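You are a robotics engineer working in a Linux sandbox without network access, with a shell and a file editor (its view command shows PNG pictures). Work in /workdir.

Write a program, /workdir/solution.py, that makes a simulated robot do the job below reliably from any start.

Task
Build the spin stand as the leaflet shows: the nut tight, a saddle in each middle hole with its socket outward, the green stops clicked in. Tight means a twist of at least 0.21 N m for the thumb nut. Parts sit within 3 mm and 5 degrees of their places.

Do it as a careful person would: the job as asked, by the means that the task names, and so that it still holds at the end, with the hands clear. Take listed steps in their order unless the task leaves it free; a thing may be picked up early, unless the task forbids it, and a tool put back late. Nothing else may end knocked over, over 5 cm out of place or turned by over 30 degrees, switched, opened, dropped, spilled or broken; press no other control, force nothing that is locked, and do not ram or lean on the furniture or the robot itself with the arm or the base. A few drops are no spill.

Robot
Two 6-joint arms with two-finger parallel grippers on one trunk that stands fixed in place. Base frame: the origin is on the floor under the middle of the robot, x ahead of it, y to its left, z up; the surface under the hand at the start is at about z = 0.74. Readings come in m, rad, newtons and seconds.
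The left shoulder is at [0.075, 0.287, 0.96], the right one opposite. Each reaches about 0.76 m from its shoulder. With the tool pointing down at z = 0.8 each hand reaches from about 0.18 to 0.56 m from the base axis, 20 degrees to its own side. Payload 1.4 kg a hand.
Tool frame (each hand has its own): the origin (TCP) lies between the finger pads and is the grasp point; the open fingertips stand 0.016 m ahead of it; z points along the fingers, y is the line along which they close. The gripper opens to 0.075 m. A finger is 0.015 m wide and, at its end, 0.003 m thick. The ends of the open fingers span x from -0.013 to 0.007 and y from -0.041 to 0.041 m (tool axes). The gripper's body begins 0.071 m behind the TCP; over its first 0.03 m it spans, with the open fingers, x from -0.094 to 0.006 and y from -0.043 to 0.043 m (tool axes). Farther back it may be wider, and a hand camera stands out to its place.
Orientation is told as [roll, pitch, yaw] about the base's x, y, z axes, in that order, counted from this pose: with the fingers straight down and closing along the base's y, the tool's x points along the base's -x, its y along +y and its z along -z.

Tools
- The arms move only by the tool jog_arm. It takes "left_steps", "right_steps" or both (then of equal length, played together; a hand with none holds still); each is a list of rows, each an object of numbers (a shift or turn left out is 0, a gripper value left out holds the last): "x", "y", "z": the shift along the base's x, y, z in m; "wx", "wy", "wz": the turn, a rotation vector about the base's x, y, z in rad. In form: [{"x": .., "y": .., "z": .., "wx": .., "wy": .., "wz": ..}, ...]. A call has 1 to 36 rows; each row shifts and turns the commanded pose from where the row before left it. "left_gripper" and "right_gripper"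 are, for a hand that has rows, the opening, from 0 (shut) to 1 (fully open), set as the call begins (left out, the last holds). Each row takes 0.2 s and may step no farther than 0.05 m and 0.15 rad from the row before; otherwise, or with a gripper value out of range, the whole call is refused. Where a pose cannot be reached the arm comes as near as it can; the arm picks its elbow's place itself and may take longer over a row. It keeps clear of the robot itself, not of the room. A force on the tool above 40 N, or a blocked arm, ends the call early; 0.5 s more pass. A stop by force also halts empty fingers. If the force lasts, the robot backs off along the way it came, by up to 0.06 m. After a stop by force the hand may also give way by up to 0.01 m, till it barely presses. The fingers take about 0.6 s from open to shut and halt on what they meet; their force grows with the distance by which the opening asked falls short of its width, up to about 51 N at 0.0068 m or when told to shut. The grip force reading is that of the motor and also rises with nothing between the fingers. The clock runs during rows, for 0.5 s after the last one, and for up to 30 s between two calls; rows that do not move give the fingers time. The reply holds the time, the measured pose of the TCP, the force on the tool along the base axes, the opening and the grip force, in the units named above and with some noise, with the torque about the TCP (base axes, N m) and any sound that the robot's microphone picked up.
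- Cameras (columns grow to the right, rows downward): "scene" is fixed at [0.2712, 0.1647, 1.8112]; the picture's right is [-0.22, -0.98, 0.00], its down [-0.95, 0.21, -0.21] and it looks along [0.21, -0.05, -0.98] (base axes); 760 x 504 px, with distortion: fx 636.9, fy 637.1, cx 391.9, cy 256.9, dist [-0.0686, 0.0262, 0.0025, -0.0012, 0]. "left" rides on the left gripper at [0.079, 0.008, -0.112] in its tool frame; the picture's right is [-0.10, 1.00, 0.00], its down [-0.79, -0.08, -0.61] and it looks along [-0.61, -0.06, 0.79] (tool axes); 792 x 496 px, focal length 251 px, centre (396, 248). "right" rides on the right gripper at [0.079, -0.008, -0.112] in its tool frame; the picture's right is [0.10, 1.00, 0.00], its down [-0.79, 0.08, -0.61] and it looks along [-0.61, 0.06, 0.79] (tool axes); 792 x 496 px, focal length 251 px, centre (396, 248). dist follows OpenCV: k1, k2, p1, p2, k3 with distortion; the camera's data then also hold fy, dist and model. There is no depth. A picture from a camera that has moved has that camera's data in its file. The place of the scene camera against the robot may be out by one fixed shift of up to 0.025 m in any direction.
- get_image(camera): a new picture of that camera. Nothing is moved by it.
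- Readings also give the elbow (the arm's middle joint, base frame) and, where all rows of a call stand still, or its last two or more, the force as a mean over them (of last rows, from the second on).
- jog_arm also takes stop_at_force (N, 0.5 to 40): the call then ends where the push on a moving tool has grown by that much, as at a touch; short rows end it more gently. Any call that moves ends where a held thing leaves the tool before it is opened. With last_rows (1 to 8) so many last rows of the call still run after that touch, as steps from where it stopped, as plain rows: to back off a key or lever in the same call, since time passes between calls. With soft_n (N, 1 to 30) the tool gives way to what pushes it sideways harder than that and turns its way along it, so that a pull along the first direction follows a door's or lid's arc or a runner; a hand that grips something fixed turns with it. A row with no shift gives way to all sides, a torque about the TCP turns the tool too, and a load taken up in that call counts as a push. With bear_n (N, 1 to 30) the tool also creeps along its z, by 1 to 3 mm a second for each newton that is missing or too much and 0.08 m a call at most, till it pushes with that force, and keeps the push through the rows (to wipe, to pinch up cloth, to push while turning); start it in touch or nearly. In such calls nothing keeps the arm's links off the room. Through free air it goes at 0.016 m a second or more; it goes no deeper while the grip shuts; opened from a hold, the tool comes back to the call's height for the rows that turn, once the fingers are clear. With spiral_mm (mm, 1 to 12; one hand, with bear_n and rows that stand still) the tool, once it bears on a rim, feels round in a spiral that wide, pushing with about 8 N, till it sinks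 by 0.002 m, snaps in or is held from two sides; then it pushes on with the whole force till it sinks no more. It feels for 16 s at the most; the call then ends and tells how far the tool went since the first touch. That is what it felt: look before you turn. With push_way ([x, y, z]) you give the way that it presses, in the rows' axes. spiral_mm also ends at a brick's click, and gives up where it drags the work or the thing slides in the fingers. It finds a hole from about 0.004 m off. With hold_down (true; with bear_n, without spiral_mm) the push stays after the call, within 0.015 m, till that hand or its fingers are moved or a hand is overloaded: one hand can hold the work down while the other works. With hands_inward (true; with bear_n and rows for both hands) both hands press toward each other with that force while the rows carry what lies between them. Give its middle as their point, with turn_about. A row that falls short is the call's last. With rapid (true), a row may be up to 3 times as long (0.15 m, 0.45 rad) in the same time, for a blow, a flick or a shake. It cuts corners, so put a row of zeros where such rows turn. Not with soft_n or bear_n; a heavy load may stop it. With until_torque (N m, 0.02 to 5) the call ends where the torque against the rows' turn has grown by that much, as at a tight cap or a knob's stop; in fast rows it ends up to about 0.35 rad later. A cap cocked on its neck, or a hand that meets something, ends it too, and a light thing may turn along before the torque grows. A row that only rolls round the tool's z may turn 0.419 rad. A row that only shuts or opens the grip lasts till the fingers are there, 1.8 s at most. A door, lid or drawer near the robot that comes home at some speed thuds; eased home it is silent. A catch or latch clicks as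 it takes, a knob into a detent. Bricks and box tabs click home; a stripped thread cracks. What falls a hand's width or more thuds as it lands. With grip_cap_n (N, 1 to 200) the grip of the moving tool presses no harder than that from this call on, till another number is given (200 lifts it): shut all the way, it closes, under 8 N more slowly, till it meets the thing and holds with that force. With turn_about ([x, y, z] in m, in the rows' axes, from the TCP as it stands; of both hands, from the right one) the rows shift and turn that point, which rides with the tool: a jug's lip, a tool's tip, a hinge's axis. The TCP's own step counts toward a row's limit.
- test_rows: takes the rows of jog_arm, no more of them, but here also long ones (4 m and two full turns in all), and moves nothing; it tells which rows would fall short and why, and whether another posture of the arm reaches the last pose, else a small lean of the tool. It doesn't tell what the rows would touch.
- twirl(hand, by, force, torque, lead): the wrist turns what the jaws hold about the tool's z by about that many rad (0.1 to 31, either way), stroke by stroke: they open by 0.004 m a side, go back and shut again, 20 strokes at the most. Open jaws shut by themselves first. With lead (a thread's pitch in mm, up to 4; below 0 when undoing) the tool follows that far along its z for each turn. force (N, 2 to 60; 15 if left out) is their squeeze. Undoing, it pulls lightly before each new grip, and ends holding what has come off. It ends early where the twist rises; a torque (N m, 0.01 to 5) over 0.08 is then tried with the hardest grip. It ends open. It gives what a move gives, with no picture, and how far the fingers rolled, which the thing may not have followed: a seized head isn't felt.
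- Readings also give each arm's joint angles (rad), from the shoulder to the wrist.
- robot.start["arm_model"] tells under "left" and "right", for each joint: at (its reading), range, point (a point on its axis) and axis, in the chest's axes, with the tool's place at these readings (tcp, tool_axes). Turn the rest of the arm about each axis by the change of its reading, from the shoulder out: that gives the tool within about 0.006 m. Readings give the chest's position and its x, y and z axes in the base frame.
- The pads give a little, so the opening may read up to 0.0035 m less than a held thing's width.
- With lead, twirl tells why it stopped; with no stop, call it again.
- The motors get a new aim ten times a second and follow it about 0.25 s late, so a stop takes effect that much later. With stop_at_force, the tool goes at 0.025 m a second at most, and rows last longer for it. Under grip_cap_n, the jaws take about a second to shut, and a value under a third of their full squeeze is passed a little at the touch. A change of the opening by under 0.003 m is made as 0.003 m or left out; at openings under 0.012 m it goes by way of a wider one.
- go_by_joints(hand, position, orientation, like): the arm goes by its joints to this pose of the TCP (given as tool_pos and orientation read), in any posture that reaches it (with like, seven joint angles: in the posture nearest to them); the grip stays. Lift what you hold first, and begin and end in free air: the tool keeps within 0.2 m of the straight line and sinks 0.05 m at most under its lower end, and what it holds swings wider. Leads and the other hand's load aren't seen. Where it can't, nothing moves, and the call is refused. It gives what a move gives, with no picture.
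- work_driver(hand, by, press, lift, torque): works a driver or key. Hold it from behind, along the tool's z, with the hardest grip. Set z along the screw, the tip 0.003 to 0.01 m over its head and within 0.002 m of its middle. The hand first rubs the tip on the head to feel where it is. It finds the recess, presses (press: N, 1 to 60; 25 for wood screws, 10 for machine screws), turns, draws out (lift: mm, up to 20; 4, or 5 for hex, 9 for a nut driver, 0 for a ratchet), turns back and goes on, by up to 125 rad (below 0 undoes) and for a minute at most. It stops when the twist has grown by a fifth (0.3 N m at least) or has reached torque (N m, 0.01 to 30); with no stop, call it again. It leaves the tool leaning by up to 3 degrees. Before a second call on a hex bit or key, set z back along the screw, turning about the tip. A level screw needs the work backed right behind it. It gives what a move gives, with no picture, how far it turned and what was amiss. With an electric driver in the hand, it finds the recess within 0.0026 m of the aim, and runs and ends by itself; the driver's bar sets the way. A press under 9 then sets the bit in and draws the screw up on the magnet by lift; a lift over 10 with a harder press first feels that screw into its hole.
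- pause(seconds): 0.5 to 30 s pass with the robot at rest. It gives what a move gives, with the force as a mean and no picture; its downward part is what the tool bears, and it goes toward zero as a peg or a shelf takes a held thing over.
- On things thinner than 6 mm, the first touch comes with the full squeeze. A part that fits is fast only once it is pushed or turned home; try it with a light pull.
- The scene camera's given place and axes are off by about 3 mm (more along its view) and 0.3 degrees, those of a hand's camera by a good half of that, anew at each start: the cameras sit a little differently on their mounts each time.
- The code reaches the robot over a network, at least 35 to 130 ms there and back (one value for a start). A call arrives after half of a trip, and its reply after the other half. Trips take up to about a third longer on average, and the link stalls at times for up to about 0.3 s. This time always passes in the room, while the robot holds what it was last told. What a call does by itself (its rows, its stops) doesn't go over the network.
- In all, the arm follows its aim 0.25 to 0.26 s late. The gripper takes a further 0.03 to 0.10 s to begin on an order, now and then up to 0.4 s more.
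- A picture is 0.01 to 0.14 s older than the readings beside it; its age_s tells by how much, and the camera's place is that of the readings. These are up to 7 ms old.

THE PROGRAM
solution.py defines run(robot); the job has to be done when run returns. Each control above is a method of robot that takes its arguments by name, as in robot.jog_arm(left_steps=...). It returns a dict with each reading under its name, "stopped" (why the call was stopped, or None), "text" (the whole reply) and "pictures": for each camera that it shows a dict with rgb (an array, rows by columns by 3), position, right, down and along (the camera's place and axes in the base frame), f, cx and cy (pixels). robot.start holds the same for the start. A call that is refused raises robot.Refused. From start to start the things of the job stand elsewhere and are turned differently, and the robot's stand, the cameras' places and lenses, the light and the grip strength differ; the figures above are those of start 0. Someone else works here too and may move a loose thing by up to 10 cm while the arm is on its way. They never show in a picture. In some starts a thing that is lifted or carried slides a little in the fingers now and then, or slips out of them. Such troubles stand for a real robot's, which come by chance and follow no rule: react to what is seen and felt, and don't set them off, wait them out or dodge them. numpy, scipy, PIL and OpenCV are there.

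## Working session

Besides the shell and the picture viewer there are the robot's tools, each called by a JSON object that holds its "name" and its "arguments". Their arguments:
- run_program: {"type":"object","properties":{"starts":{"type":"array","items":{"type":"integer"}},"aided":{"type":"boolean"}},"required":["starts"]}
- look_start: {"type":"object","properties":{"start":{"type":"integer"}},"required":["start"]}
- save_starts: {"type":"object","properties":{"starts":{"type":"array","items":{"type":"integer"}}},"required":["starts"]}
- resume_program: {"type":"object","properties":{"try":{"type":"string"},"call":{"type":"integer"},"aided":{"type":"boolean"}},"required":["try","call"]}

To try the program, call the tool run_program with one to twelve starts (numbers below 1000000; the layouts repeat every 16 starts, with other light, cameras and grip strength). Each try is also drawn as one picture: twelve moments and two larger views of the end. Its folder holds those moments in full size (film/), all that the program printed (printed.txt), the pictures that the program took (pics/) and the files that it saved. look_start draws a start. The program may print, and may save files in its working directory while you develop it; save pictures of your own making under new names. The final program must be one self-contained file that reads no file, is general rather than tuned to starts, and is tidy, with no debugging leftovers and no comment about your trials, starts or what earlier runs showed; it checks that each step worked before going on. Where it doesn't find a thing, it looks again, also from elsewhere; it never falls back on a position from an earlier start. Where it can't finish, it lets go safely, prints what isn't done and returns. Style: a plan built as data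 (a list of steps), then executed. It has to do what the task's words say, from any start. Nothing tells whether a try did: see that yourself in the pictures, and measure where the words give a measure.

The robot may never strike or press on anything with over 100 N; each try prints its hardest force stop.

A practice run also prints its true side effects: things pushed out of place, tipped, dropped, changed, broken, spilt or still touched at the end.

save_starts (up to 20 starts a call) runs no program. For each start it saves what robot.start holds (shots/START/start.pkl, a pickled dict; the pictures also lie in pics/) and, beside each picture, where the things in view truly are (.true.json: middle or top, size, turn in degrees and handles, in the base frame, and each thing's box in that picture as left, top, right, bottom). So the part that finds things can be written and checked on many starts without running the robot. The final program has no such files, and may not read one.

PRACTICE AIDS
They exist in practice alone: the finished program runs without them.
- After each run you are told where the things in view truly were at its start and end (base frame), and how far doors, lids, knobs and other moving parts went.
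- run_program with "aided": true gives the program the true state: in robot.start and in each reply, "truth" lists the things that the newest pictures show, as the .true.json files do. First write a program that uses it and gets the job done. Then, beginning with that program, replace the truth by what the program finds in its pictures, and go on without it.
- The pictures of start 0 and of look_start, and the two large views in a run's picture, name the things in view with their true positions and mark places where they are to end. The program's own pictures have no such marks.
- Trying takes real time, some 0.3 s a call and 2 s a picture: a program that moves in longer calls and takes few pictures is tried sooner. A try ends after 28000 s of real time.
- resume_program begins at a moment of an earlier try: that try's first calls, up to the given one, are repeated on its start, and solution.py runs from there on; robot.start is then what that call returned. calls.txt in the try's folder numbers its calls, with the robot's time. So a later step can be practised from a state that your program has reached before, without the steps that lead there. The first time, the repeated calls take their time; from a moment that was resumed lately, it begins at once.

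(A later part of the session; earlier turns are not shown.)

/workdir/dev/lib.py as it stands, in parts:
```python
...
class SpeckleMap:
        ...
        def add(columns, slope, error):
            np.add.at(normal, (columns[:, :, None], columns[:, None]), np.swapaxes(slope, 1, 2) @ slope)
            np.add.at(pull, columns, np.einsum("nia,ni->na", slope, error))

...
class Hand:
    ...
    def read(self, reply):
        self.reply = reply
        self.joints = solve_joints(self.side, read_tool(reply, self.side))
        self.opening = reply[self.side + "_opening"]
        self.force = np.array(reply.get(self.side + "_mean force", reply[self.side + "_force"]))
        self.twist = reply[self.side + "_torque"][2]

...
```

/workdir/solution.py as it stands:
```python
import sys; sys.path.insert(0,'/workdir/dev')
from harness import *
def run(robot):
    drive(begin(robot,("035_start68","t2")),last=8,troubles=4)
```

```bash
cd /workdir; cat build.py; cat src/a_geometry.py src/b_kinematics.py src/c_views.py
```

```text
"""Joins src/*.py into one module. python3 build.py [final]"""
import glob,sys
def source(): return ''.join(open(f).read() for f in sorted(glob.glob('/workdir/src/[a-z]_*.py'))).rstrip()+'\n'
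if __name__=='__main__':
    open('/workdir/dev/lib.py','w').write(source())
    if sys.argv[1:]==['final']: open('/workdir/solution.py','w').write(source())
"""Builds the spin stand of the leaflet with two soft arms and their hand cameras.

The arms' readings are some degrees off, so every hand picture is placed on a map of the
table's speckles. Parts are found by fitting models of their edges, also while they are held.
"""
import collections
import contextlib
import copy
import itertools
from dataclasses import dataclass, replace

import cv2
import numpy as np
from scipy.spatial import ConvexHull, cKDTree
from scipy.spatial.transform import Rotation

MM = 0.001
DEG = np.pi / 180
TABLE = 0.74
X, Y, Z = np.eye(3)


class Trouble(Exception):
    """A step did not work."""


class Surprise(Trouble):
    """A thing is in sight, but doesn't lie as a plan took it to."""


# ---------------------------------------------------------------- poses (4 x 4 matrices)

def turn(vector):
    """Rotation matrices of rotation vectors."""
    return Rotation.from_rotvec(vector).as_matrix()


def turn_vector(matrix):
    return Rotation.from_matrix(matrix).as_rotvec()


def pose(place=(0, 0, 0), axes=np.eye(3)):
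    place, axes = np.asarray(place, float), np.asarray(axes, float)
    result = np.zeros(np.broadcast_shapes(place.shape[:-1], axes.shape[:-2]) + (4, 4))
    result[..., :3, :3], result[..., :3, 3], result[..., 3, 3] = axes, place, 1
    return result


def flat_pose(place, yaw):
    return pose(place, turn(np.multiply.outer(yaw, Z)))


def inverse(frame):
    axes = np.swapaxes(frame[..., :3, :3], -1, -2)
    return pose(-(axes @ frame[..., :3, 3:])[..., 0], axes)


def carry(frame, points):
    """Points given in a frame, told in its parent's axes."""
    return np.asarray(points) @ np.swapaxes(frame[..., :3, :3], -1, -2) + (
        frame[:3, 3] if frame.ndim == 2 else frame[..., None, :3, 3])


def nudged(frame, step):
    """The frame shifted by step[:3] and turned about its origin by step[3:], in outer axes."""
    step = np.asarray(step, float)
    return pose(frame[..., :3, 3] + step[..., :3], turn(step[..., 3:]) @ frame[..., :3, :3])


def shifted(frame, shift):
    return pose(frame[..., :3, 3] + shift, frame[..., :3, :3])


def step_between(start, end):
    """The step that nudges one frame onto another."""
    spin = turn_vector(end[..., :3, :3] @ np.swapaxes(start[..., :3, :3], -1, -2))
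    return np.concatenate([end[..., :3, 3] - start[..., :3, 3], spin], -1)


def cross_matrix(vector):
    return np.cross(np.eye(3), np.asarray(vector)[..., None, :])


def length(vector):
    return np.linalg.norm(vector, axis=-1)


def unit(vector):
    return vector / np.maximum(length(vector), 1e-12)[..., None]


def wrap(angle, period=2 * np.pi):
    return (angle + period / 2) % period - period / 2


def yaw_of(frame):
    return np.arctan2(-frame[..., 0, 1], frame[..., 1, 1])


def spread(shift, spin, lever=(0, 0, 0), axes=np.eye(3)):
    """Covariance of a step from standard deviations along axes; it turns about the lever's end."""
    root = np.kron(np.eye(2), axes) * np.r_[np.broadcast_to(shift, 3), np.broadcast_to(spin, 3)]
    root[:3] += cross_matrix(lever) @ root[3:]
    return root @ root.T


# ---------------------------------------------------------------- the arms' links
# Joint angles are counted from the pose with the upper arm upright, the forearm ahead and the
# tool straight down, about the axes below, alike for both arms.

JOINT_AXES = np.array([Z, Y, Y, Y, X, Z])
LINKS = np.array([[0.02, 0, 0], [0, 0, 0.264], [0.245, 0, 0.06], [0, 0, -0.074], [0, 0, 0],
                  [-0.044, 0, -0.1663]])
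JOINT_RANGE = np.array([[-2.0, 2.0], [-1.0, 2.0], [-1.12, 1.45], [-2.6, -0.04], [-1.53, 1.53],
                        [-2.05, 2.05]])
ROOM_WEIGHTS = np.array([1, 1, 0.45, 1.5, 1, 1])
STRAIGHT = np.arctan2(LINKS[2, 0], LINKS[2, 2])
CAMERA_ON_WRIST = np.array([-0.13, 0, -0.045])
SHOULDER = {"left": np.array([0.06, 0.3, 0.96]), "right": np.array([0.06, -0.3, 0.96])}
TOOL_DOWN = np.diag([-1.0, 1, -1])


def link_frames(side, joints):
    """The places and the axes of the six joints, and the tool's pose."""
    joints = np.asarray(joints)
    place = np.broadcast_to(SHOULDER[side], joints.shape[:-1] + (3,))
    axes, places, directions = np.eye(3), [], []
    for index, (axis, link) in enumerate(zip(JOINT_AXES, LINKS)):
        axes = axes @ turn(np.multiply.outer(joints[..., index], axis))
        places.append(place)
        directions.append(axes @ axis)
        place = place + axes @ link
    return np.stack(places, -2), np.stack(directions, -2), pose(place, axes @ TOOL_DOWN)


def forward(side, joints):
    return link_frames(side, joints)[2]


def jacobian(side, joints, point=None):
    """How the joints shift a point that rides on the tool, and turn the tool."""
    places, directions, tool = link_frames(side, joints)
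    point = tool[:3, 3] if point is None else point
    return np.vstack([np.cross(directions, point - places).T, directions.T])


def solve_joints(side, tool):
    """Joint angles for tool poses. A pose out of reach gives an elbow beyond its range."""
    axes = tool[..., :3, :3] @ TOOL_DOWN
    wrist = tool[..., :3, 3] - axes @ LINKS[5] - SHOULDER[side]
    swing = np.arctan2(wrist[..., 1], wrist[..., 0])
    cos, sin = np.cos(swing)[..., None], np.sin(swing)[..., None]
    ahead, aside = cos * axes[..., 0, :] + sin * axes[..., 1, :], cos * axes[..., 1, :] - sin * axes[..., 0, :]
    pitch = np.arctan2(ahead[..., 2], axes[..., 2, 2])
    roll = -np.arcsin(np.clip(aside[..., 2], -1, 1))
    spin = np.arctan2(aside[..., 0], aside[..., 1])
    out = length(wrist[..., :2]) - LINKS[0, 0] - LINKS[3, 2] * np.sin(pitch)
    up = wrist[..., 2] - LINKS[3, 2] * np.cos(pitch)
    upper, fore = length(LINKS[1]), length(LINKS[2])
    cosine = (out ** 2 + up ** 2 - upper ** 2 - fore ** 2) / (2 * upper * fore)
    bend = np.arccos(np.clip(cosine, -1, 1))
    lift = np.arctan2(out, up) - np.arctan2(fore * np.sin(bend), upper + fore * np.cos(bend))
    elbow = bend - STRAIGHT
    return np.stack([swing, lift, elbow - np.maximum(cosine - 1, 0), pitch - lift - elbow, roll, spin], -1)


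def joint_room(side, joints):
    """How far the joints may turn till a range ends, or the camera nears the forearm, or the wrist the trunk."""
    swing, lift, elbow, pitch, roll, spin = np.moveaxis(joints, -1, 0)
    x, y = CAMERA_ON_WRIST[0] * np.cos(spin), CAMERA_ON_WRIST[0] * np.sin(spin)
    y, z = y * np.cos(roll) - CAMERA_ON_WRIST[2] * np.sin(roll), y * np.sin(roll) + CAMERA_ON_WRIST[2] * np.cos(roll)
    z = z + LINKS[3, 2]
    camera = np.stack([x * np.cos(pitch) + z * np.sin(pitch), y, z * np.cos(pitch) - x * np.sin(pitch)], -1)
    nearest = np.clip(camera @ LINKS[2] / (LINKS[2] @ LINKS[2]), -1, 0)[..., None] * LINKS[2]
    out = LINKS[0, 0] + length(LINKS[1]) * np.sin(lift) + length(LINKS[2]) * np.sin(lift + elbow + STRAIGHT)
    wrist = np.hypot(SHOULDER[side][0] + out * np.cos(swing), 0.7 * (SHOULDER[side][1] + out * np.sin(swing)))
    return np.min([(np.minimum(joints - JOINT_RANGE[:, 0], JOINT_RANGE[:, 1] - joints) * ROOM_WEIGHTS).min(-1) - 0.02,
                   (length(camera - nearest) - 0.055) / 0.12, (wrist - 0.215) / 0.22], 0)


def within_range(side, joints):
    """Joint angles kept off their ends. The tool leans outward, about its TCP, where the wrist is at its end."""
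    low, high = JOINT_RANGE[:, 0] + (0.02, 0.02, 0.06, 0.02, 0.02, 0.02), JOINT_RANGE[:, 1] - 0.02
    tool = forward(side, joints)
    for _ in range(4):
        excess = np.maximum(joints[..., 3:4] - high[3], 0)
        if excess.any():
            tool = pose(tool[..., :3, 3], turn(-0.8 * excess * link_frames(side, joints)[1][..., 3, :]) @ tool[..., :3, :3])
            joints = solve_joints(side, tool)
    lack = np.maximum(low[2] - np.maximum(joints[..., 2:3], -STRAIGHT), 0)
    return np.clip(joints - lack * (0, 0.49, 0, 0.51, 0, 0), low, high)


def tool_axes(yaw, lean=0.0, roll=0.0):
    """The tool heading along yaw, its fingers leaning that way by lean and sideways by roll."""
    return (turn(np.multiply.outer(yaw, Z)) @ turn(np.multiply.outer(roll, X))
            @ turn(np.multiply.outer(-lean, Y)) @ TOOL_DOWN)


def way_up(tool):
    """The steepest way up along the fingers' faces."""
    return unit(Z - tool[2, 1] * tool[:3, 1])


def read_tool(reply, side):
    axes = Rotation.from_euler("xyz", reply[side + "_orientation"]).as_matrix() @ TOOL_DOWN
    return pose(reply[side + "_tool_pos"], axes)


# ---------------------------------------------------------------- pictures

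class View:
    """A picture with its camera. pose starts as the told one and is put right later."""

    def __init__(self, picture, side=None):
        self.rgb, self.side = picture["rgb"], side
        self.focal = np.array([picture["f"], picture.get("fy", picture["f"])])
        self.centre = np.array([picture["cx"], picture["cy"]]) - 0.5
        self.lens = picture.get("dist")
        axes = np.array([picture["right"], picture["down"], picture["along"]]).T
        self.told = self.pose = pose(picture["position"], Rotation.from_matrix(axes).as_matrix())
        self.size = np.array(self.rgb.shape[1::-1])
        self.hidden = np.zeros(self.rgb.shape[:2], np.uint8)

    @property
    def place(self):
        return self.pose[:3, 3]

    def unmasked(self):
        view = copy.copy(self)
        view.hidden = np.zeros_like(self.hidden)
        return view

    def distort(self, slopes):
        if self.lens is None:
            return slopes
        k1, k2, p1, p2, k3 = self.lens
        x, y = slopes[..., 0], slopes[..., 1]
        r = x * x + y * y
        grow = 1 + r * (k1 + r * (k2 + r * k3))
        return np.stack([x * grow + 2 * p1 * x * y + p2 * (r + 2 * x * x),
                         y * grow + p1 * (r + 2 * y * y) + 2 * p2 * x * y], -1)

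    def pixels(self, points):
        local = (np.asarray(points) - self.place) @ self.pose[:3, :3]
        slopes = local[..., :2] / np.maximum(local[..., 2:], 1e-3)
        return self.distort(slopes) * self.focal + self.centre

    def slopes(self, pixels):
        slopes = seen = (np.asarray(pixels) - self.centre) / self.focal
        for _ in range(0 if self.lens is None else 5):
            slopes = slopes + seen - self.distort(slopes)
        return slopes

    def on_level(self, pixels, height=TABLE):
        return meet_level(self.pose, self.slopes(pixels), height)[0]

    def shows(self, pixels, border=2):
        """Whether pixels lie in the picture and aren't behind the camera's own gripper."""
        inside = ((pixels >= border) & (pixels < self.size - 1 - border)).all(-1)
        spot = np.clip(pixels + 0.5, 0, self.size - 1).astype(int)
        return inside & (self.hidden[spot[..., 1], spot[..., 0]] == 0)

    def tones(self, blur):
        """Logarithms of red over green, of blue over green, and of green."""
        logs = cv2.log(cv2.GaussianBlur(self.rgb.astype(np.float32), (0, 0), blur) + 6)
        return logs[..., 0] - logs[..., 1], logs[..., 2] - logs[..., 1], logs[..., 1].copy()


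def meet_level(camera, slopes, height=TABLE):
    """Where a camera's rays meet a level plane, and at which depth."""
    axes = camera[..., None, :3, :] if camera.ndim > 2 else camera[:3]
    rays = axes[..., 0] * slopes[..., :1] + axes[..., 1] * slopes[..., 1:] + axes[..., 2]
    depth = (height - axes[..., 2, 3]) / np.minimum(rays[..., 2], -1e-3)
    return axes[..., 3] + rays * depth[..., None], depth


def projection(camera, points):
    """Slopes of points, their derivatives by the points, and their depths."""
    local = (points - camera[:3, 3]) @ camera[:3, :3]
    depth = np.maximum(local[:, 2], 1e-3)
    slopes = local[:, :2] / depth[:, None]
    by_point = (camera[:3, :2].T - slopes[..., None] * camera[:3, 2]) / depth[:, None, None]
    return slopes, by_point, local[:, 2]


def by_step(by_point, levers):
    """Derivatives by a step of the frame that carries the points at these levers."""
    return np.concatenate([by_point, -by_point @ cross_matrix(levers)], -1)


def over_table(points):
    return (points[..., 0] > 0.19) & (points[..., 0] < 0.9) & (np.abs(points[..., 1]) < 0.78)


def masked_blur(values, weights, width):
    return cv2.GaussianBlur(values * weights, (0, 0), width) / (cv2.GaussianBlur(weights, (0, 0), width) + 1e-6)


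def find_speckles(view):
    """The table's blue, violet and green speckles: pixels and their uncertainty.

    Also notes the table's tone in the view, against which colours are judged.
    """
    tones = view.tones(1.0 if view.side else 0.8)
    coarse = [tone[2::4, 2::4] for tone in tones]
    grid = np.stack(np.meshgrid(np.arange(2, view.size[0], 4), np.arange(2, view.size[1], 4)), -1)
    likely = over_table(view.on_level(grid)) & (coarse[0] > 0) & (coarse[1] < -0.1) & (coarse[2] > 3.6)
    if likely.sum() < 200:
        view.table_tone = np.array([0.15, -0.3, 4.9])
        return np.zeros((0, 2)), np.zeros(0)
    middle = np.array([np.median(tone[likely]) for tone in coarse])
    for _ in range(3):
        away = np.hypot(coarse[0] - middle[0], coarse[1] - middle[1])
        close = likely & (away <= max(0.1, away[likely].min()))
        middle = np.array([coarse[0][close].mean(), coarse[1][close].mean(), np.median(coarse[2][close])])
    view.table_tone = middle
    bare = ((away < 0.13) & (coarse[2] > middle[2] - 1)).astype(np.float32)
    bare *= np.hypot(*(tone - masked_blur(tone, bare, 4) for tone in coarse[:2])) < 0.06

    def enlarge(values):
        return cv2.resize(values, tuple(view.size), interpolation=cv2.INTER_LINEAR)

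    red, blue, light = (tone - enlarge(masked_blur(small, bare, width))
                        for tone, small, width in zip(tones, coarse, (3, 3, 2)))
    noise = 1.48 * np.median(np.abs(blue[2::4, 2::4][bare > 0]))
    least = max(0.05, 4 * noise)
    foreign = (blue < -0.13) | (light < -0.75) | (light > 0.3) | (enlarge(cv2.GaussianBlur(bare, (0, 0), 3)) < 0.35)
    foreign = cv2.dilate(foreign.astype(np.uint8) | view.hidden, np.ones((5, 5), np.uint8))
    tint = np.maximum(np.maximum(blue + 0.3 * red, 0.7 * blue - 0.8 * red), 0)
    tint -= cv2.blur(cv2.morphologyEx(tint, cv2.MORPH_OPEN, np.ones((15, 15), np.uint8)), (7, 7))
    tops = cv2.dilate(tint, np.ones((9, 9), np.uint8))
    count, labels, boxes, _ = cv2.connectedComponentsWithStats(
        ((tint > 0.45 * tops) & (tops > least)).astype(np.uint8), connectivity=4)
    rows, columns = np.nonzero(labels)
    label, value = labels[rows, columns], tint[rows, columns]
    peak, top = np.zeros((2, count), np.float32)
    np.maximum.at(peak, label, value)
    np.maximum.at(top, label, tops[rows, columns])
    weight = np.maximum(value - 0.45 * peak[label], 0)

    def mean(values):
        return np.bincount(label, weight * values, count) / (np.bincount(label, weight, count) + 1e-9)

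    pixels = np.stack([mean(columns), mean(rows)], -1)
    radius = np.sqrt(np.maximum(mean(columns ** 2.0 + rows ** 2.0) - (pixels ** 2).sum(-1), 0))
    good = ((np.bincount(label, foreign[rows, columns], count) == 0) & (peak > 1.3 * least)
            & (peak >= 0.999 * top) & (boxes[:, 4] >= 4) & (boxes[:, 4] < 1200)
            & (boxes[:, :2] > 1).all(-1) & (boxes[:, :2] + boxes[:, 2:4] < view.size - 1).all(-1)
            & over_table(view.on_level(pixels)))
    return pixels[good], 0.35 + 0.1 * radius[good]
```

```bash
cd /workdir; cat src/d_mapping.py; python3 - <<'EOF'
import ast,re
s=open('/workdir/dev/lib.py').read(); t=ast.parse(s)
names=set()
for n in ast.walk(t):
    if isinstance(n,(ast.FunctionDef,ast.ClassDef)): names.add(n.name)
for n in t.body:
    if isinstance(n,ast.Assign):
        for x in ast.walk(n.targets[0]):
            if isinstance(x,ast.Name): names.add(x.id)
    if isinstance(n,(ast.Import,ast.ImportFrom)):
        for a in n.names: names.add(a.asname or a.name)
print('unused',[n for n in names if len(re.findall(r'\b'+n+r'\b',s))<2])
L=s.split('\n'); print(len(L),'lines; >120:',sum(len(l)>120 for l in L),'>130:',sum(len(l)>130 for l in L),'max',max(map(len,L)))
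EOF
```

```text
# ---------------------------------------------------------------- where the hands truly are

class ArmErrors:
    """What lies between an arm's readings and its true pose, learnt from its pictures.

    The errors are a shift (3) and a tilt (2) of the shoulder and an offset of each joint (6).
    """
    FIRST = np.array([0.012, 0.012, 0.003, 0.008, 0.025, 0.02, 0.02, 0.02, 0.05, 0.05, 0.05])
    DRIFT = np.array([0, 0, 0, 0, 0, 0.001, 0.001, 0.0015, 0.003, 0.003, 0.003])

    def __init__(self, side, told_eye):
        self.side, self.told_eye, self.eye = side, told_eye, told_eye
        self.values, self.doubt = np.zeros(11), np.diag(self.FIRST ** 2)
        self.play, self.last_joints = spread(1.5 * MM, 0.006), None

    def stand(self):
        tilt = turn(np.r_[self.values[3:5], 0])
        return pose(SHOULDER[self.side] + self.values[:3] - tilt @ SHOULDER[self.side], tilt)

    def tool(self, joints):
        return self.stand() @ forward(self.side, joints + self.values[5:])

    def joints(self, tool):
        return solve_joints(self.side, inverse(self.stand()) @ tool) - self.values[5:]

    def joints_of(self, view):
        return solve_joints(self.side, view.told @ inverse(self.told_eye))

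    def camera(self, joints):
        """The camera's pose and its derivatives by the errors."""
        camera = self.tool(joints) @ self.eye
        by_stand = np.eye(6)
        by_stand[:3, 3:] = -cross_matrix(camera[:3, 3] - SHOULDER[self.side])
        by_joints = jacobian(self.side, joints + self.values[5:], carry(inverse(self.stand()), camera[:3, 3]))
        return camera, np.hstack([by_stand[:, :5], by_joints])

    def expect(self, joints):
        """The camera's likely pose and its covariance after a move to these readings."""
        way = 0 if self.last_joints is None else length(joints - self.last_joints)
        self.doubt = self.doubt + np.diag(self.DRIFT ** 2) * (min(way, 2) + 0.05)
        self.last_joints = joints
        camera, slope = self.camera(joints)
        return camera, slope @ self.doubt @ slope.T + self.play

    def learn(self, joints, found, firmness):
        """Takes in a camera pose that was found from expect() and evidence of that firmness."""
        start = self.values
        for _ in range(3):
            camera, slope = self.camera(joints)
            expected = slope @ self.doubt @ slope.T + self.play
            gain = self.doubt @ slope.T @ np.linalg.inv(expected)
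            self.values = start + gain @ (step_between(camera, found) + slope @ (self.values - start))
        doubt = self.doubt - gain @ (expected - np.linalg.inv(np.linalg.inv(expected) + firmness)) @ gain.T
        self.doubt = (doubt + doubt.T) / 2


class SpeckleMap:
    """The table's speckles in the base frame, on which the pictures are placed."""

    def __init__(self, scene):
        self.spots = scene.on_level(self.prepare(scene))
        self.blur = 1.5 * MM

    @staticmethod
    def prepare(view):
        pixels, noise = find_speckles(view)
        view.marks, view.noise = view.slopes(pixels), noise / view.focal[0]
        return pixels

    def match(self, view, camera):
        """For each speckle of the view the nearest one of the map, with errors and derivatives."""
        slopes, by_point, depth = projection(camera, self.spots)
        slopes[depth < 0.03] = 1e3
        nearest = cKDTree(slopes).query(view.marks)[1]
        by_camera = -by_step(by_point[nearest], self.spots[nearest] - camera[:3, 3])
        return nearest, view.marks - slopes[nearest], by_camera, by_point[nearest], depth[nearest]

    def settle(self, view, expected, doubt, step, widths):
        """Draws a camera pose onto the map. Gives a score, the pose, its firmness and the hits."""
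        prior = np.linalg.inv(doubt)
        for width in widths:
            _, error, slope, _, depth = self.match(view, nudged(expected, step))
            noise = width * np.hypot(view.noise, self.blur / np.maximum(depth, 0.03))
            miss = length(error) / noise
            weight = 1 / (noise * (1 + (miss / 2.5) ** 2)) ** 2
            firmness = np.einsum("n,nia,nib->ab", weight, slope, slope)
            pull = np.einsum("n,nia,ni->a", weight, slope, error) - prior @ step
            step = step + np.linalg.solve(firmness + prior, pull)
        score = np.exp(-0.25 * miss ** 2).sum() - 0.1 * step @ prior @ step
        return score, nudged(expected, step), firmness, int((miss < 2.5).sum())

    def search(self, view, expected, doubt):
        """Tries many camera poses round the expected one and settles the likeliest."""
        steps = np.random.default_rng(0).multivariate_normal(np.zeros(6), doubt, 3000)
        ground, depth = meet_level(nudged(expected, steps), view.marks[:70])
        away = cKDTree(self.spots).query(ground, distance_upper_bound=0.03)[0]
        scores = np.exp(-0.5 * (away / (0.02 * depth)) ** 2).sum(-1)
        return max((self.settle(view, expected, doubt, step, (3, 2.5, 2, 1.5, 1, 1, 1))
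                    for step in steps[np.argsort(-scores)[:20]]), key=lambda result: result[0])

    def place(self, view, errors):
        """Finds a hand picture's true pose and lets the arm's errors learn from it."""
        view.joints = errors.joints_of(view)
        view.pose, doubt = errors.expect(view.joints)
        self.prepare(view)
        view.hits, view.doubt = 0, doubt
        if len(view.marks) < 4:
            return
        wanted = max(5, 0.4 * len(view.marks))
        result = self.settle(view, view.pose, doubt, np.zeros(6), (6, 4, 2.5, 1.5, 1, 1))
        if result[3] < wanted or np.trace(doubt[3:, 3:]) > 0.02 ** 2:
            result = max(result, self.search(view, view.pose, 1.5 * doubt), key=lambda found: found[0])
        if result[3] >= max(5, 0.15 * len(view.marks)):
            _, view.pose, firmness, view.hits = result
            view.doubt = np.linalg.inv(np.linalg.inv(doubt) + firmness)
            errors.learn(view.joints, view.pose, firmness)

    def adjust(self, views, errors):
        """One step of a joint least-squares fit of the views, the arms' errors and the map."""
        first = {side: 6 * len(views) + 11 * index for index, side in enumerate(errors)}
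        size = 6 * len(views) + 11 * len(errors)
        normal = np.diag(np.r_[np.zeros(size), np.full(2 * len(self.spots), 1e3)])
        pull, seen = np.zeros(len(normal)), np.zeros(len(self.spots))

        def add(columns, slope, error):
            np.add.at(normal, (columns[:, :, None], columns[:, None]), np.swapaxes(slope, 1, 2) @ slope)
            np.add.at(pull, columns, np.einsum("nia,ni->na", slope, error))

        for index, view in enumerate(views):
            own = 6 * index + np.arange(6)
            spot, error, by_camera, by_point, depth = self.match(view, view.pose)
            miss = length(error) / np.hypot(view.noise, self.blur / np.maximum(depth, 0.03))
            weight = (miss < 3) / view.noise / np.sqrt(1 + (miss / 1.5) ** 2)
            view.known = miss < 3
            np.add.at(seen, spot[view.known], 1)
            add(np.c_[np.tile(own, (len(spot), 1)), size + 2 * spot, size + 2 * spot + 1],
                np.concatenate([by_camera, by_point[..., :2]], -1) * weight[:, None, None], error * weight[:, None])
            if view.side:
                camera, slope = errors[view.side].camera(view.joints)
                scale = 1 / np.repeat([0.8 * MM, 0.003], 3)
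                add(np.r_[own, first[view.side] + np.arange(11)][None], (np.c_[np.eye(6), -slope] * scale[:, None])[None],
                    (step_between(view.pose, camera) * scale)[None])
            else:
                scale = 1 / np.repeat([15 * MM, 0.006], 3)
                add(own[None], np.diag(scale)[None], (step_between(view.pose, view.told) * scale)[None])
        for side, arm in errors.items():
            add(first[side] + np.arange(11)[None], np.diag(1 / arm.FIRST)[None], (-arm.values / arm.FIRST)[None])
        change = np.linalg.solve(normal, pull)
        for index, view in enumerate(views):
            view.pose = nudged(view.pose, change[6 * index:6 * index + 6])
        for side, arm in errors.items():
            arm.values = arm.values + change[first[side]:first[side] + 11]
        self.spots[:, :2] += change[size:].reshape(-1, 2)
        return seen

    def add_spots(self, views):
        """Adds the speckles that the hand pictures show and the map lacks."""
        found = [meet_level(view.pose, view.marks[~view.known]) for view in views if view.side]
        points = np.vstack([points[depth < 0.45] for points, depth in found])
        tree, used, new = cKDTree(points), np.zeros(len(points), bool), []
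        for point in points:
            group = [index for index in tree.query_ball_point(point, 2.5 * MM) if not used[index]]
            if len(group) > 1:
                used[group] = True
                new.append(points[group].mean(0))
        self.spots = np.vstack([self.spots] + new)

    def refine(self, views, errors):
        """Makes the rough map of the scene camera a fine one, from placed hand pictures."""
        for blur in (1.5, 1.0, 0.5, 0.3):
            self.blur = blur * MM
            self.adjust(views, errors)
            seen = self.adjust(views, errors)
            self.spots = self.spots[seen >= (1 if blur > 0.5 else 2)]
            if blur > 0.3:
                self.add_spots(views)
        self.blur = 0.25 * MM
        for arm in errors.values():
            arm.play = spread(0.4 * MM, 0.0015)


unused ['__len__']
2605 lines; >120: 73 >130: 19 max 144
```

```bash
cd /workdir && ls src && wc -l src/*.py && awk 'length>130 {print FILENAME": "FNR": "length}' src/*.py && cat build.py
```

```text
a_geometry.py
b_kinematics.py
c_views.py
d_mapping.py
e_shapes.py
f_parts.py
f_seats.py
g_fitting.py
g_search.py
h_hand.py
i_planning.py
j_eyes.py
k_builder.py
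   106 src/a_geometry.py
   103 src/b_kinematics.py
   144 src/c_views.py
   181 src/d_mapping.py
   125 src/e_shapes.py
   207 src/f_parts.py
    46 src/f_seats.py
   152 src/g_fitting.py
   157 src/g_search.py
   159 src/h_hand.py
   597 src/i_planning.py
   241 src/j_eyes.py
   386 src/k_builder.py
  2604 total
src/f_parts.py: 151: 134
src/g_search.py: 75: 138
src/g_search.py: 104: 134
src/g_search.py: 134: 131
src/i_planning.py: 125: 134
src/i_planning.py: 184: 132
src/i_planning.py: 224: 131
src/i_planning.py: 295: 132
src/i_planning.py: 367: 131
src/i_planning.py: 374: 138
src/i_planning.py: 397: 131
src/i_planning.py: 411: 132
src/i_planning.py: 497: 134
src/i_planning.py: 533: 144
src/i_planning.py: 583: 135
src/i_planning.py: 594: 131
src/j_eyes.py: 115: 136
src/k_builder.py: 117: 136
src/k_builder.py: 302: 134
"""Joins src/*.py into one module. python3 build.py [final]"""
import glob,sys
def source(): return ''.join(open(f).read() for f in sorted(glob.glob('/workdir/src/[a-z]_*.py'))).rstrip()+'\n'
if __name__=='__main__':
    open('/workdir/dev/lib.py','w').write(source())
    if sys.argv[1:]==['final']: open('/workdir/solution.py','w').write(source())
```

```bash
cd /workdir && cat src/k_builder.py
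```

```text
# ---------------------------------------------------------------- building

HOVER = 5 * MM
TIGHT = 0.45
DRAG_FORCE = 3
UNCLICKED = 5.7 * MM


class Builder(Observer):
    """The skills that the plan's steps name."""

    def reach(self, move):
        """Comes down round a thing with open fingers."""
        hand, thing = move.hand, move.thing
        grip = inverse(thing.frame) @ move.tool
        top = carry(thing.frame, thing.kind.shape.corners)[:, 2].max()
        up = way_up(move.tool)
        hover = np.clip(top + 18 * MM - move.tool[2, 3] + move.opening / 2 * abs(move.tool[2, 1]), 8 * MM, 28 * MM) * up

        def goal(view):
            tool = (self.refit_carrier if thing.mounted else self.refit_lying)(hand, view, thing) @ grip
            change = step_between(move.tool, tool)
            if not thing.mounted and (length(change[:3]) > 6 * MM or length(change[3:]) > 0.2):
                raise Surprise(f"the {thing.kind.name} lies otherwise")
            return shifted(tool, hover)

        heights = [height for height in (0.08, 0.06) if not thing.mounted and hand.room(shifted(move.tool, height * up)) > 0.06]
        self.go(hand, shifted(move.tool, max(heights, default=0.04) * up), move.opening)
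        over = self.align(hand, goal, PAD, 1 if thing.mounted else 2)
        hand.glide_to(shifted(over, -hover))

    def take(self, move):
        hand, thing = move.hand, move.thing
        self.reach(move)
        if 1.2 * MM < hand.held_up < 4 * MM and hand.force[2] < 4:
            hand.glide_to(shifted(hand.aimed, -hand.held_up * Z))
        if hand.held_up > (2.5 if hand.force[2] > 16 else 6.5) * MM:
            raise Trouble(f"a finger came down on something at the {thing.kind.name}")
        if hand.force[2] > 12:
            hand.glide_to(shifted(hand.aimed, 1.5 * MM * Z))
        hand.set_opening(0)
        if abs(hand.opening + 1 * MM - move.width) > 4.5 * MM:
            hand.set_opening(move.opening)
            self.world.things.remove(thing)
            raise Trouble(f"the fingers missed the {thing.kind.name}")
        hand.load, hand.width = thing, move.width
        hand.held = hand.taken = self.find_grip(hand, move.held)
        hand.rise(25 * MM)

    def let_go(self, hand, play=7 * MM):
        hand.set_opening(hand.width + play)
        hand.load = None
        hand.rise(30 * MM)

    def slip_on(self, hand, over, seat, carrier, local, gap):
        """Lowers a held thing from over its seat, feeling for the hole if need be. Tells whether it may be let go."""
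        def engaged():
            view = self.look(hand)
            off = (self.refit_held(hand, view) - self.refit_carrier(hand, view, carrier) @ local)[:3, 3]
            return length(off[:2]) < 6 * MM and off[2] < max(min(gap + 4 * MM, seat.travel - 2.5 * MM), seat.travel - 7 * MM)

        depth = seat.travel - gap + 1 * MM
        for part in [part for part in np.array([4.5, 9, 22, 36]) * MM if part < depth - 2.5 * MM] + [depth]:
            hand.glide_to(shifted(over, -(HOVER + part) * Z), SLOW / 2 if part < 11 * MM else SLOW)
            if hand.held_up > 7 * MM or hand.force[2] > 9:
                break
        if engaged():
            return True
        hand.feel_down()
        return engaged()

    def click(self, hand, over, depth):
        """Pushes a stop from over its socket ever harder, but not so hard that the stand tips. Tells whether it clicked."""
        half, home = (shifted(over, -(HOVER + part) * Z) for part in (depth / 2, depth))
        hand.heard = ""
        hand.glide_to(half, SLOW / 2)
        for force in range(4, 25, 4):
            if "snap" not in hand.heard and hand.force[2] < 18:
                hand.press(half, force)
        for force in (4, 0):
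            hand.press(home if "snap" in hand.heard else half, force)
        return "snap" in hand.heard

    def plug_in(self, hand, over, seat, saddle):
        """Pushes a held stop into its socket. Tells whether it clicked, or else sticks there so that the saddle lifts with it."""
        hand.load.fast = self.click(hand, over, seat.travel)
        if hand.load.fast:
            return True
        pushed = hand.tool
        hand.glide_to(shifted(pushed, 7 * MM * Z))
        view = self.look(hand)
        sticks = 3 * MM < self.offset_of([view], saddle, self.in_front(hand, view, saddle))[2] < 12 * MM
        for force in (4, 0) if sticks else ():
            hand.press(pushed, force)
        return sticks

    def set_down(self, hand, seat, carrier, local, gap, farther):
        """Brings a held thing into its seat, and keeps hold of it. It aims farther off along the line of sight."""
        above, planned = (seat.travel + HOVER) * Z, hand.held

        def goal(view):
            held = inverse(view.tool) @ self.refit_held(hand, view)
            slide = step_between(planned, hand.held)
            if length(slide[:3]) > 4 * MM or length(slide[3:]) > 0.1:
                raise Surprise(f"the {hand.load.kind.name} has slid in the fingers")
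            frame = self.refit_carrier(hand, view, carrier) @ local
            return shifted(frame, above + farther * unit((frame[:3, 3] - view.place) * (1, 1, 0))) @ inverse(held)

        self.go(hand, shifted(carrier.frame @ local, above + 12 * MM * Z) @ inverse(hand.held), hand.opening)
        over = self.align(hand, goal, hand.held[:3, 3], 3)
        if not (self.plug_in(hand, over, seat, carrier) if seat.clicks else self.slip_on(hand, over, seat, carrier, local, gap)):
            hand.glide_to(shifted(over, 8 * MM * Z))
            hand.setbacks.append(over)
            raise Surprise(f"the {hand.load.kind.name} has missed its place")

    def put_down(self, hand, spots, costs):
        """Lays the held thing on the best of some free spots, or else where it lay; on its edge, if it has swung far in the fingers."""
        self.refit_held(hand, self.look(hand))
        spots, costs = np.r_[spots, [hand.load.frame]], np.r_[costs, 30]
        try:
            frames, (index, gap) = spots, self.world.choose_frame(hand, spots, ON_TABLE, costs)
        except Trouble:
            frames = spots @ inverse(hand.taken) @ hand.held
            frames = shifted(frames, max(TABLE - carry(frames[0], hand.load.kind.shape.corners)[:, 2].min(), 0) * Z)
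            index, gap = self.world.choose_frame(hand, frames, ON_TABLE, costs)
        self.go(hand, shifted(frames[index], 30 * MM * Z) @ inverse(hand.held), hand.opening)
        over = self.align(hand, lambda view: shifted(frames[index], 10 * MM * Z) @ inverse(hand.held), PAD, 1)
        hand.glide_to(shifted(over, (gap - 11 * MM) * Z))
        hand.load.frame, hand.load.detours = spots[index], hand.load.detours + 3
        self.let_go(hand)

    def lay_aside(self, move):
        upset = move.thing.upset
        self.take(move)
        self.put_down(move.hand, *move.spots)
        if upset:
            self.survey()

    def drag(self, thing):
        """Draws a bar over the table with shut fingertips, for as long as it follows as planned."""
        hand, tools, frames = plan_drag(self.world, thing)
        self.reach(Move(hand, thing, tools[0], 0.0))
        lag = (hand.aimed - tools[0])[:3, 3]
        for last in range(7, len(tools) + 7, 7):
            last = min(last, len(tools) - 1)
            hand.press(shifted(tools[max(last - 7, 0):last + 1], lag), DRAG_FORCE)
            view = self.look(hand)
            reached = length((tools - view.tool)[:last + 1, :2, 3]).argmin()
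            lag[:2] += 0.5 * (tools[last] - view.tool)[:2, 3]
            starts = nudged(thing.frame, np.outer((0, 0.5, 1), step_between(thing.frame, frames[reached])))
            others = self.in_front(hand, view, thing)
            thing.frame = max(starts, key=lambda start: fit_lying([view], thing.kind, start, others, 6 * MM, 0.06).quality)
            self.refit_lying(hand, view, thing, 6 * MM)
            slid_off = (tools[reached] - view.tool)[2, 3] > 6 * MM
            if slid_off or length(carry(thing.frame, SPINE) - carry(frames[reached], SPINE)).max() > 15 * MM:
                break
        hand.press(hand.tool, 0)
        hand.rise(60 * MM)
        self.refit_lying(hand, self.look(hand), thing, 4 * MM)

    def shove(self, thing):
        """Pushes a small thing some way over the table with shut fingertips, or an arm off its edge, and looks for it anew."""
        if thing.aloft:
            raise Trouble(f"there is no way to take the {thing.kind.name}")
        hand, tools = (plan_toppling if thing.kind in ARMS else plan_shove)(self.world, thing)
        self.reach(Move(hand, thing, tools[0], 0.0))
        hand.follow(hand.joints_for(shifted(tools, (hand.aimed - tools[0])[:3, 3])), SLOW)
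        hand.rise(30 * MM)
        self.survey()

    @contextlib.contextmanager
    def replanning(self):
        """A surprise while the hands are empty only calls for a new plan."""
        try:
            yield
        except Surprise:
            if any(hand.load for hand in self.hands):
                raise

    def make_room(self):
        """Lays aside the small parts that would be hard to take from under the rotor."""
        for seat in () if self.world.rotor else (SADDLE_SEAT, PEG_SEAT):
            for move in itertools.islice(iter(lambda: self.world.early_move(seat), None), 8):
                with self.replanning():
                    self.lay_aside(move)

    def free_hands(self):
        """Lets go of whatever the hands hold, and parks them."""
        for hand in sorted(self.hands, key=lambda hand: hand.busy):
            if not hand.parked:
                hand.setbacks.append(hand.tool)
            if hand.lost_load:
                self.world.things.remove(hand.load)
                hand.load = None
            if hand.load:
                self.put_down(hand, *self.world.spots(hand.load, hand.load.kind.poses[-1]))
            elif self.world.things and not hand.parked:
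                hand.set_opening(hand.opening + 7 * MM)
                hand.rise(30 * MM)
            hand.busy = False
            self.park(hand)

    def turn_rotor(self, angle):
        """Turns the rotor by an angle, or by as much of it as one grip allows."""
        for angle in (angle, angle / 2, angle / 4):
            move = next(self.world.rotor_grips(self.hands, angle), None)
            if move:
                break
        else:
            raise Trouble("no grip to turn the rotor by")
        hand = move.hand
        self.reach(move)
        hand.set_opening(0 if move.thing.kind is HUB else move.width + 2 * MM)
        hand.follow(hand.joints_for(self.world.spin(np.linspace(0, angle, 30)) @ hand.aimed), 0.4)
        self.world.turn_rotor(angle)
        hand.set_opening(move.opening)
        hand.rise(25 * MM)
        self.refit_carrier(hand, self.look(hand), move.thing)

    def fetch(self, seat):
        """Gets a part for a seat into a hand, and gives that hand."""
        for _ in range(12):
            move = self.world.next_move(seat)
            with self.replanning():
                if move.hand is None:
                    (self.drag if move.thing.kind in ARMS and not move.thing.upset else self.shove)(move.thing)
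                elif move.turn:
                    self.turn_rotor(move.turn)
                elif move.spots:
                    self.lay_aside(move)
                else:
                    self.take(move)
                    return move.hand
        raise Trouble(f"no good grip on the {seat.kind.name}")

    def mount(self, seat):
        hand = self.fetch(seat)
        thing, free = hand.load, self.world.free_seats(seat)
        for farther in np.array([0, 0, -1.3, 1.3]) * MM:
            index, gap = self.world.choose_frame(hand, self.world.seat_frames(seat), seat)
            carrier, local = free[index]
            with contextlib.suppress(Surprise):
                self.set_down(hand, seat, carrier, local, gap, farther)
                break
        else:
            raise Trouble(f"the {thing.kind.name} doesn't go into its place")
        thing.frame, thing.mounted = carrier.frame @ local, True
        try:
            self.let_go(hand, 18 * MM if seat.clicks else 7 * MM)
            self.check_seated(hand, thing, seat.slack, thing if thing.kind in (HUB, *ARMS) else carrier)
        except Trouble:
            thing.mounted = False
            raise
        for hand in self.hands:
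            hand.setbacks = []

    def check_seated(self, hand, thing, slack, guide):
        view = self.look(hand)
        self.refit_carrier(hand, view, guide)
        if not sits(self.offset_of([view], thing, self.in_front(hand, view, thing)), slack):
            raise Trouble(f"the {thing.kind.name} doesn't sit right")

    def press_home(self, stop):
        """Pushes with shut fingertips on a stop that stands in its socket without having clicked."""
        world = self.world
        saddle = min(world.all(SADDLE, True), key=lambda saddle: length(saddle.place - stop.place))

        def approach(turn=0.0):
            return fingertip_tools(world, stop, carry(world.spin(turn) @ stop.frame, [(STOP_TOP + UNCLICKED + HOVER) * Z]))

        for _ in range(4):
            if not approach():
                self.turn_rotor(next(filter(approach, TURNS), np.pi))
        hand, (tool,) = approach()
        self.reach(Move(hand, saddle, tool, 0.0))
        self.click(hand, hand.aimed, UNCLICKED)
        hand.rise(25 * MM)
        self.check_seated(hand, stop, SNUG, saddle)
        stop.fast = True

    def fill(self, seat):
        """Mounts parts till no seat of this kind is free, and sees that those which click have done so."""
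        while True:
            for thing in self.world.all(seat.kind, True):
                if seat.clicks and not thing.fast:
                    self.press_home(thing)
            if not self.world.free_seats(seat):
                return
            self.mount(seat)

    def tighten(self):
        """Screws the nut down stroke by stroke, while the other hand keeps the rotor from turning."""
        hub, nut = self.world.all(HUB)[0], self.world.all(NUT)[0]
        if nut.fast:
            return
        (holder, hand, arc), planned = self.world.plan_screwing(), hub.place
        self.reach(holder)
        holder.hand.set_opening(holder.width + 3 * MM)
        holder.hand.busy = True
        middle = arc[len(arc) // 2]
        self.go(hand, shifted(middle, 0.04 * Z), SCREWING_OPENING)
        over = self.align(hand, lambda view: shifted(middle, self.refit_carrier(hand, view, hub)[:3, 3] - planned + 0.02 * Z), PAD, 2)
        hand.glide_to(shifted(over, -0.02 * Z))
        arc, lift, seated = shifted(arc, (hand.aimed - middle)[:3, 3]), 0.0, False
        for _ in range(1000 // len(arc)):
            joints = hand.joints_for(shifted(arc, lift * Z))
            back = joints[length(joints - hand.aim).argmin()::-1]
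            hand.play(np.vstack([hand.aim, paced(hand.side, [hand.aim, *back], 1.0)]), SCREWING_OPENING)
            lift += 0.4 * (arc[0] - hand.tool)[2, 3]
            hand.set_opening(0)
            if not seated:
                seated = hand.play(paced(hand.side, joints, 0.6), until_torque=0.3)
            elif self.pull_tight(hand, joints):
                break
            else:
                seated = False
        else:
            raise Trouble("the nut doesn't come tight")
        hand.set_opening(SCREWING_OPENING)
        hand.rise(30 * MM)
        nut.frame = hub.frame @ raised(64)
        self.check_seated(hand, nut, SNUG, hub)
        nut.fast = True
        self.park(hand)
        holder.hand.busy = False
        holder.hand.set_opening(holder.opening)
        holder.hand.rise(25 * MM)
        self.refit_carrier(holder.hand, self.look(holder.hand), holder.thing)

    def pull_tight(self, hand, joints):
        """Turns on in small steps till the twist, read at rest, is enough."""
        for aim in joints[1:]:
            hand.play([aim] * 2)
            if hand.twist > TIGHT:
                return True
        return False

    def inspect(self):
        self.survey()
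        if self.world.next_seat() or not all(stop.fast for stop in self.world.all(PEG)):
            raise Trouble("a part is not in its place")


# ---------------------------------------------------------------- the job

# A step that is done already does nothing, so after any trouble the plan is begun anew.
PLAN = [
    ("freeing the hands", Builder.free_hands),
    ("looking over the table", Builder.survey),
    ("making room for the rotor", Builder.make_room),
    ("the lower bearing ring", Builder.fill, LOWER_RING_SEAT),
    ("the ball cage", Builder.fill, CAGE_SEAT),
    ("the upper bearing ring", Builder.fill, UPPER_RING_SEAT),
    ("the red hub", Builder.fill, HUB_SEAT),
    ("the silver arm", Builder.fill, SILVER_SEAT),
    ("the black arm", Builder.fill, BLACK_SEAT),
    ("the clamp disc", Builder.fill, DISC_SEAT),
    ("the thumb nut", Builder.fill, NUT_SEAT),
    ("tightening the thumb nut", Builder.tighten),
    ("the saddles", Builder.fill, SADDLE_SEAT),
    ("the green stops", Builder.fill, PEG_SEAT),
    ("the last look", Builder.inspect),
]
TRIES = 8


def run(robot):
    carry_out(Builder(robot), PLAN)


def carry_out(builder, plan):
    """Goes through the plan till it is done, or has failed TRIES times with no further part mounted."""
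    failures, reached = collections.Counter(), 0
    while max(failures.values(), default=0) < TRIES:
        try:
            for index, (name, skill, *arguments) in enumerate(plan):
                reached = max(reached, index)
                skill(builder, *arguments)
            print("The spin stand is built.")
            return
        except Exception as trouble:
            print(f"Trouble with {name}: {trouble}")
            failures[len(builder.world.rotor)] += 1
        builder.free_hands()
    print("Not done:", ", ".join(step[0] for step in plan[reached:]))
```

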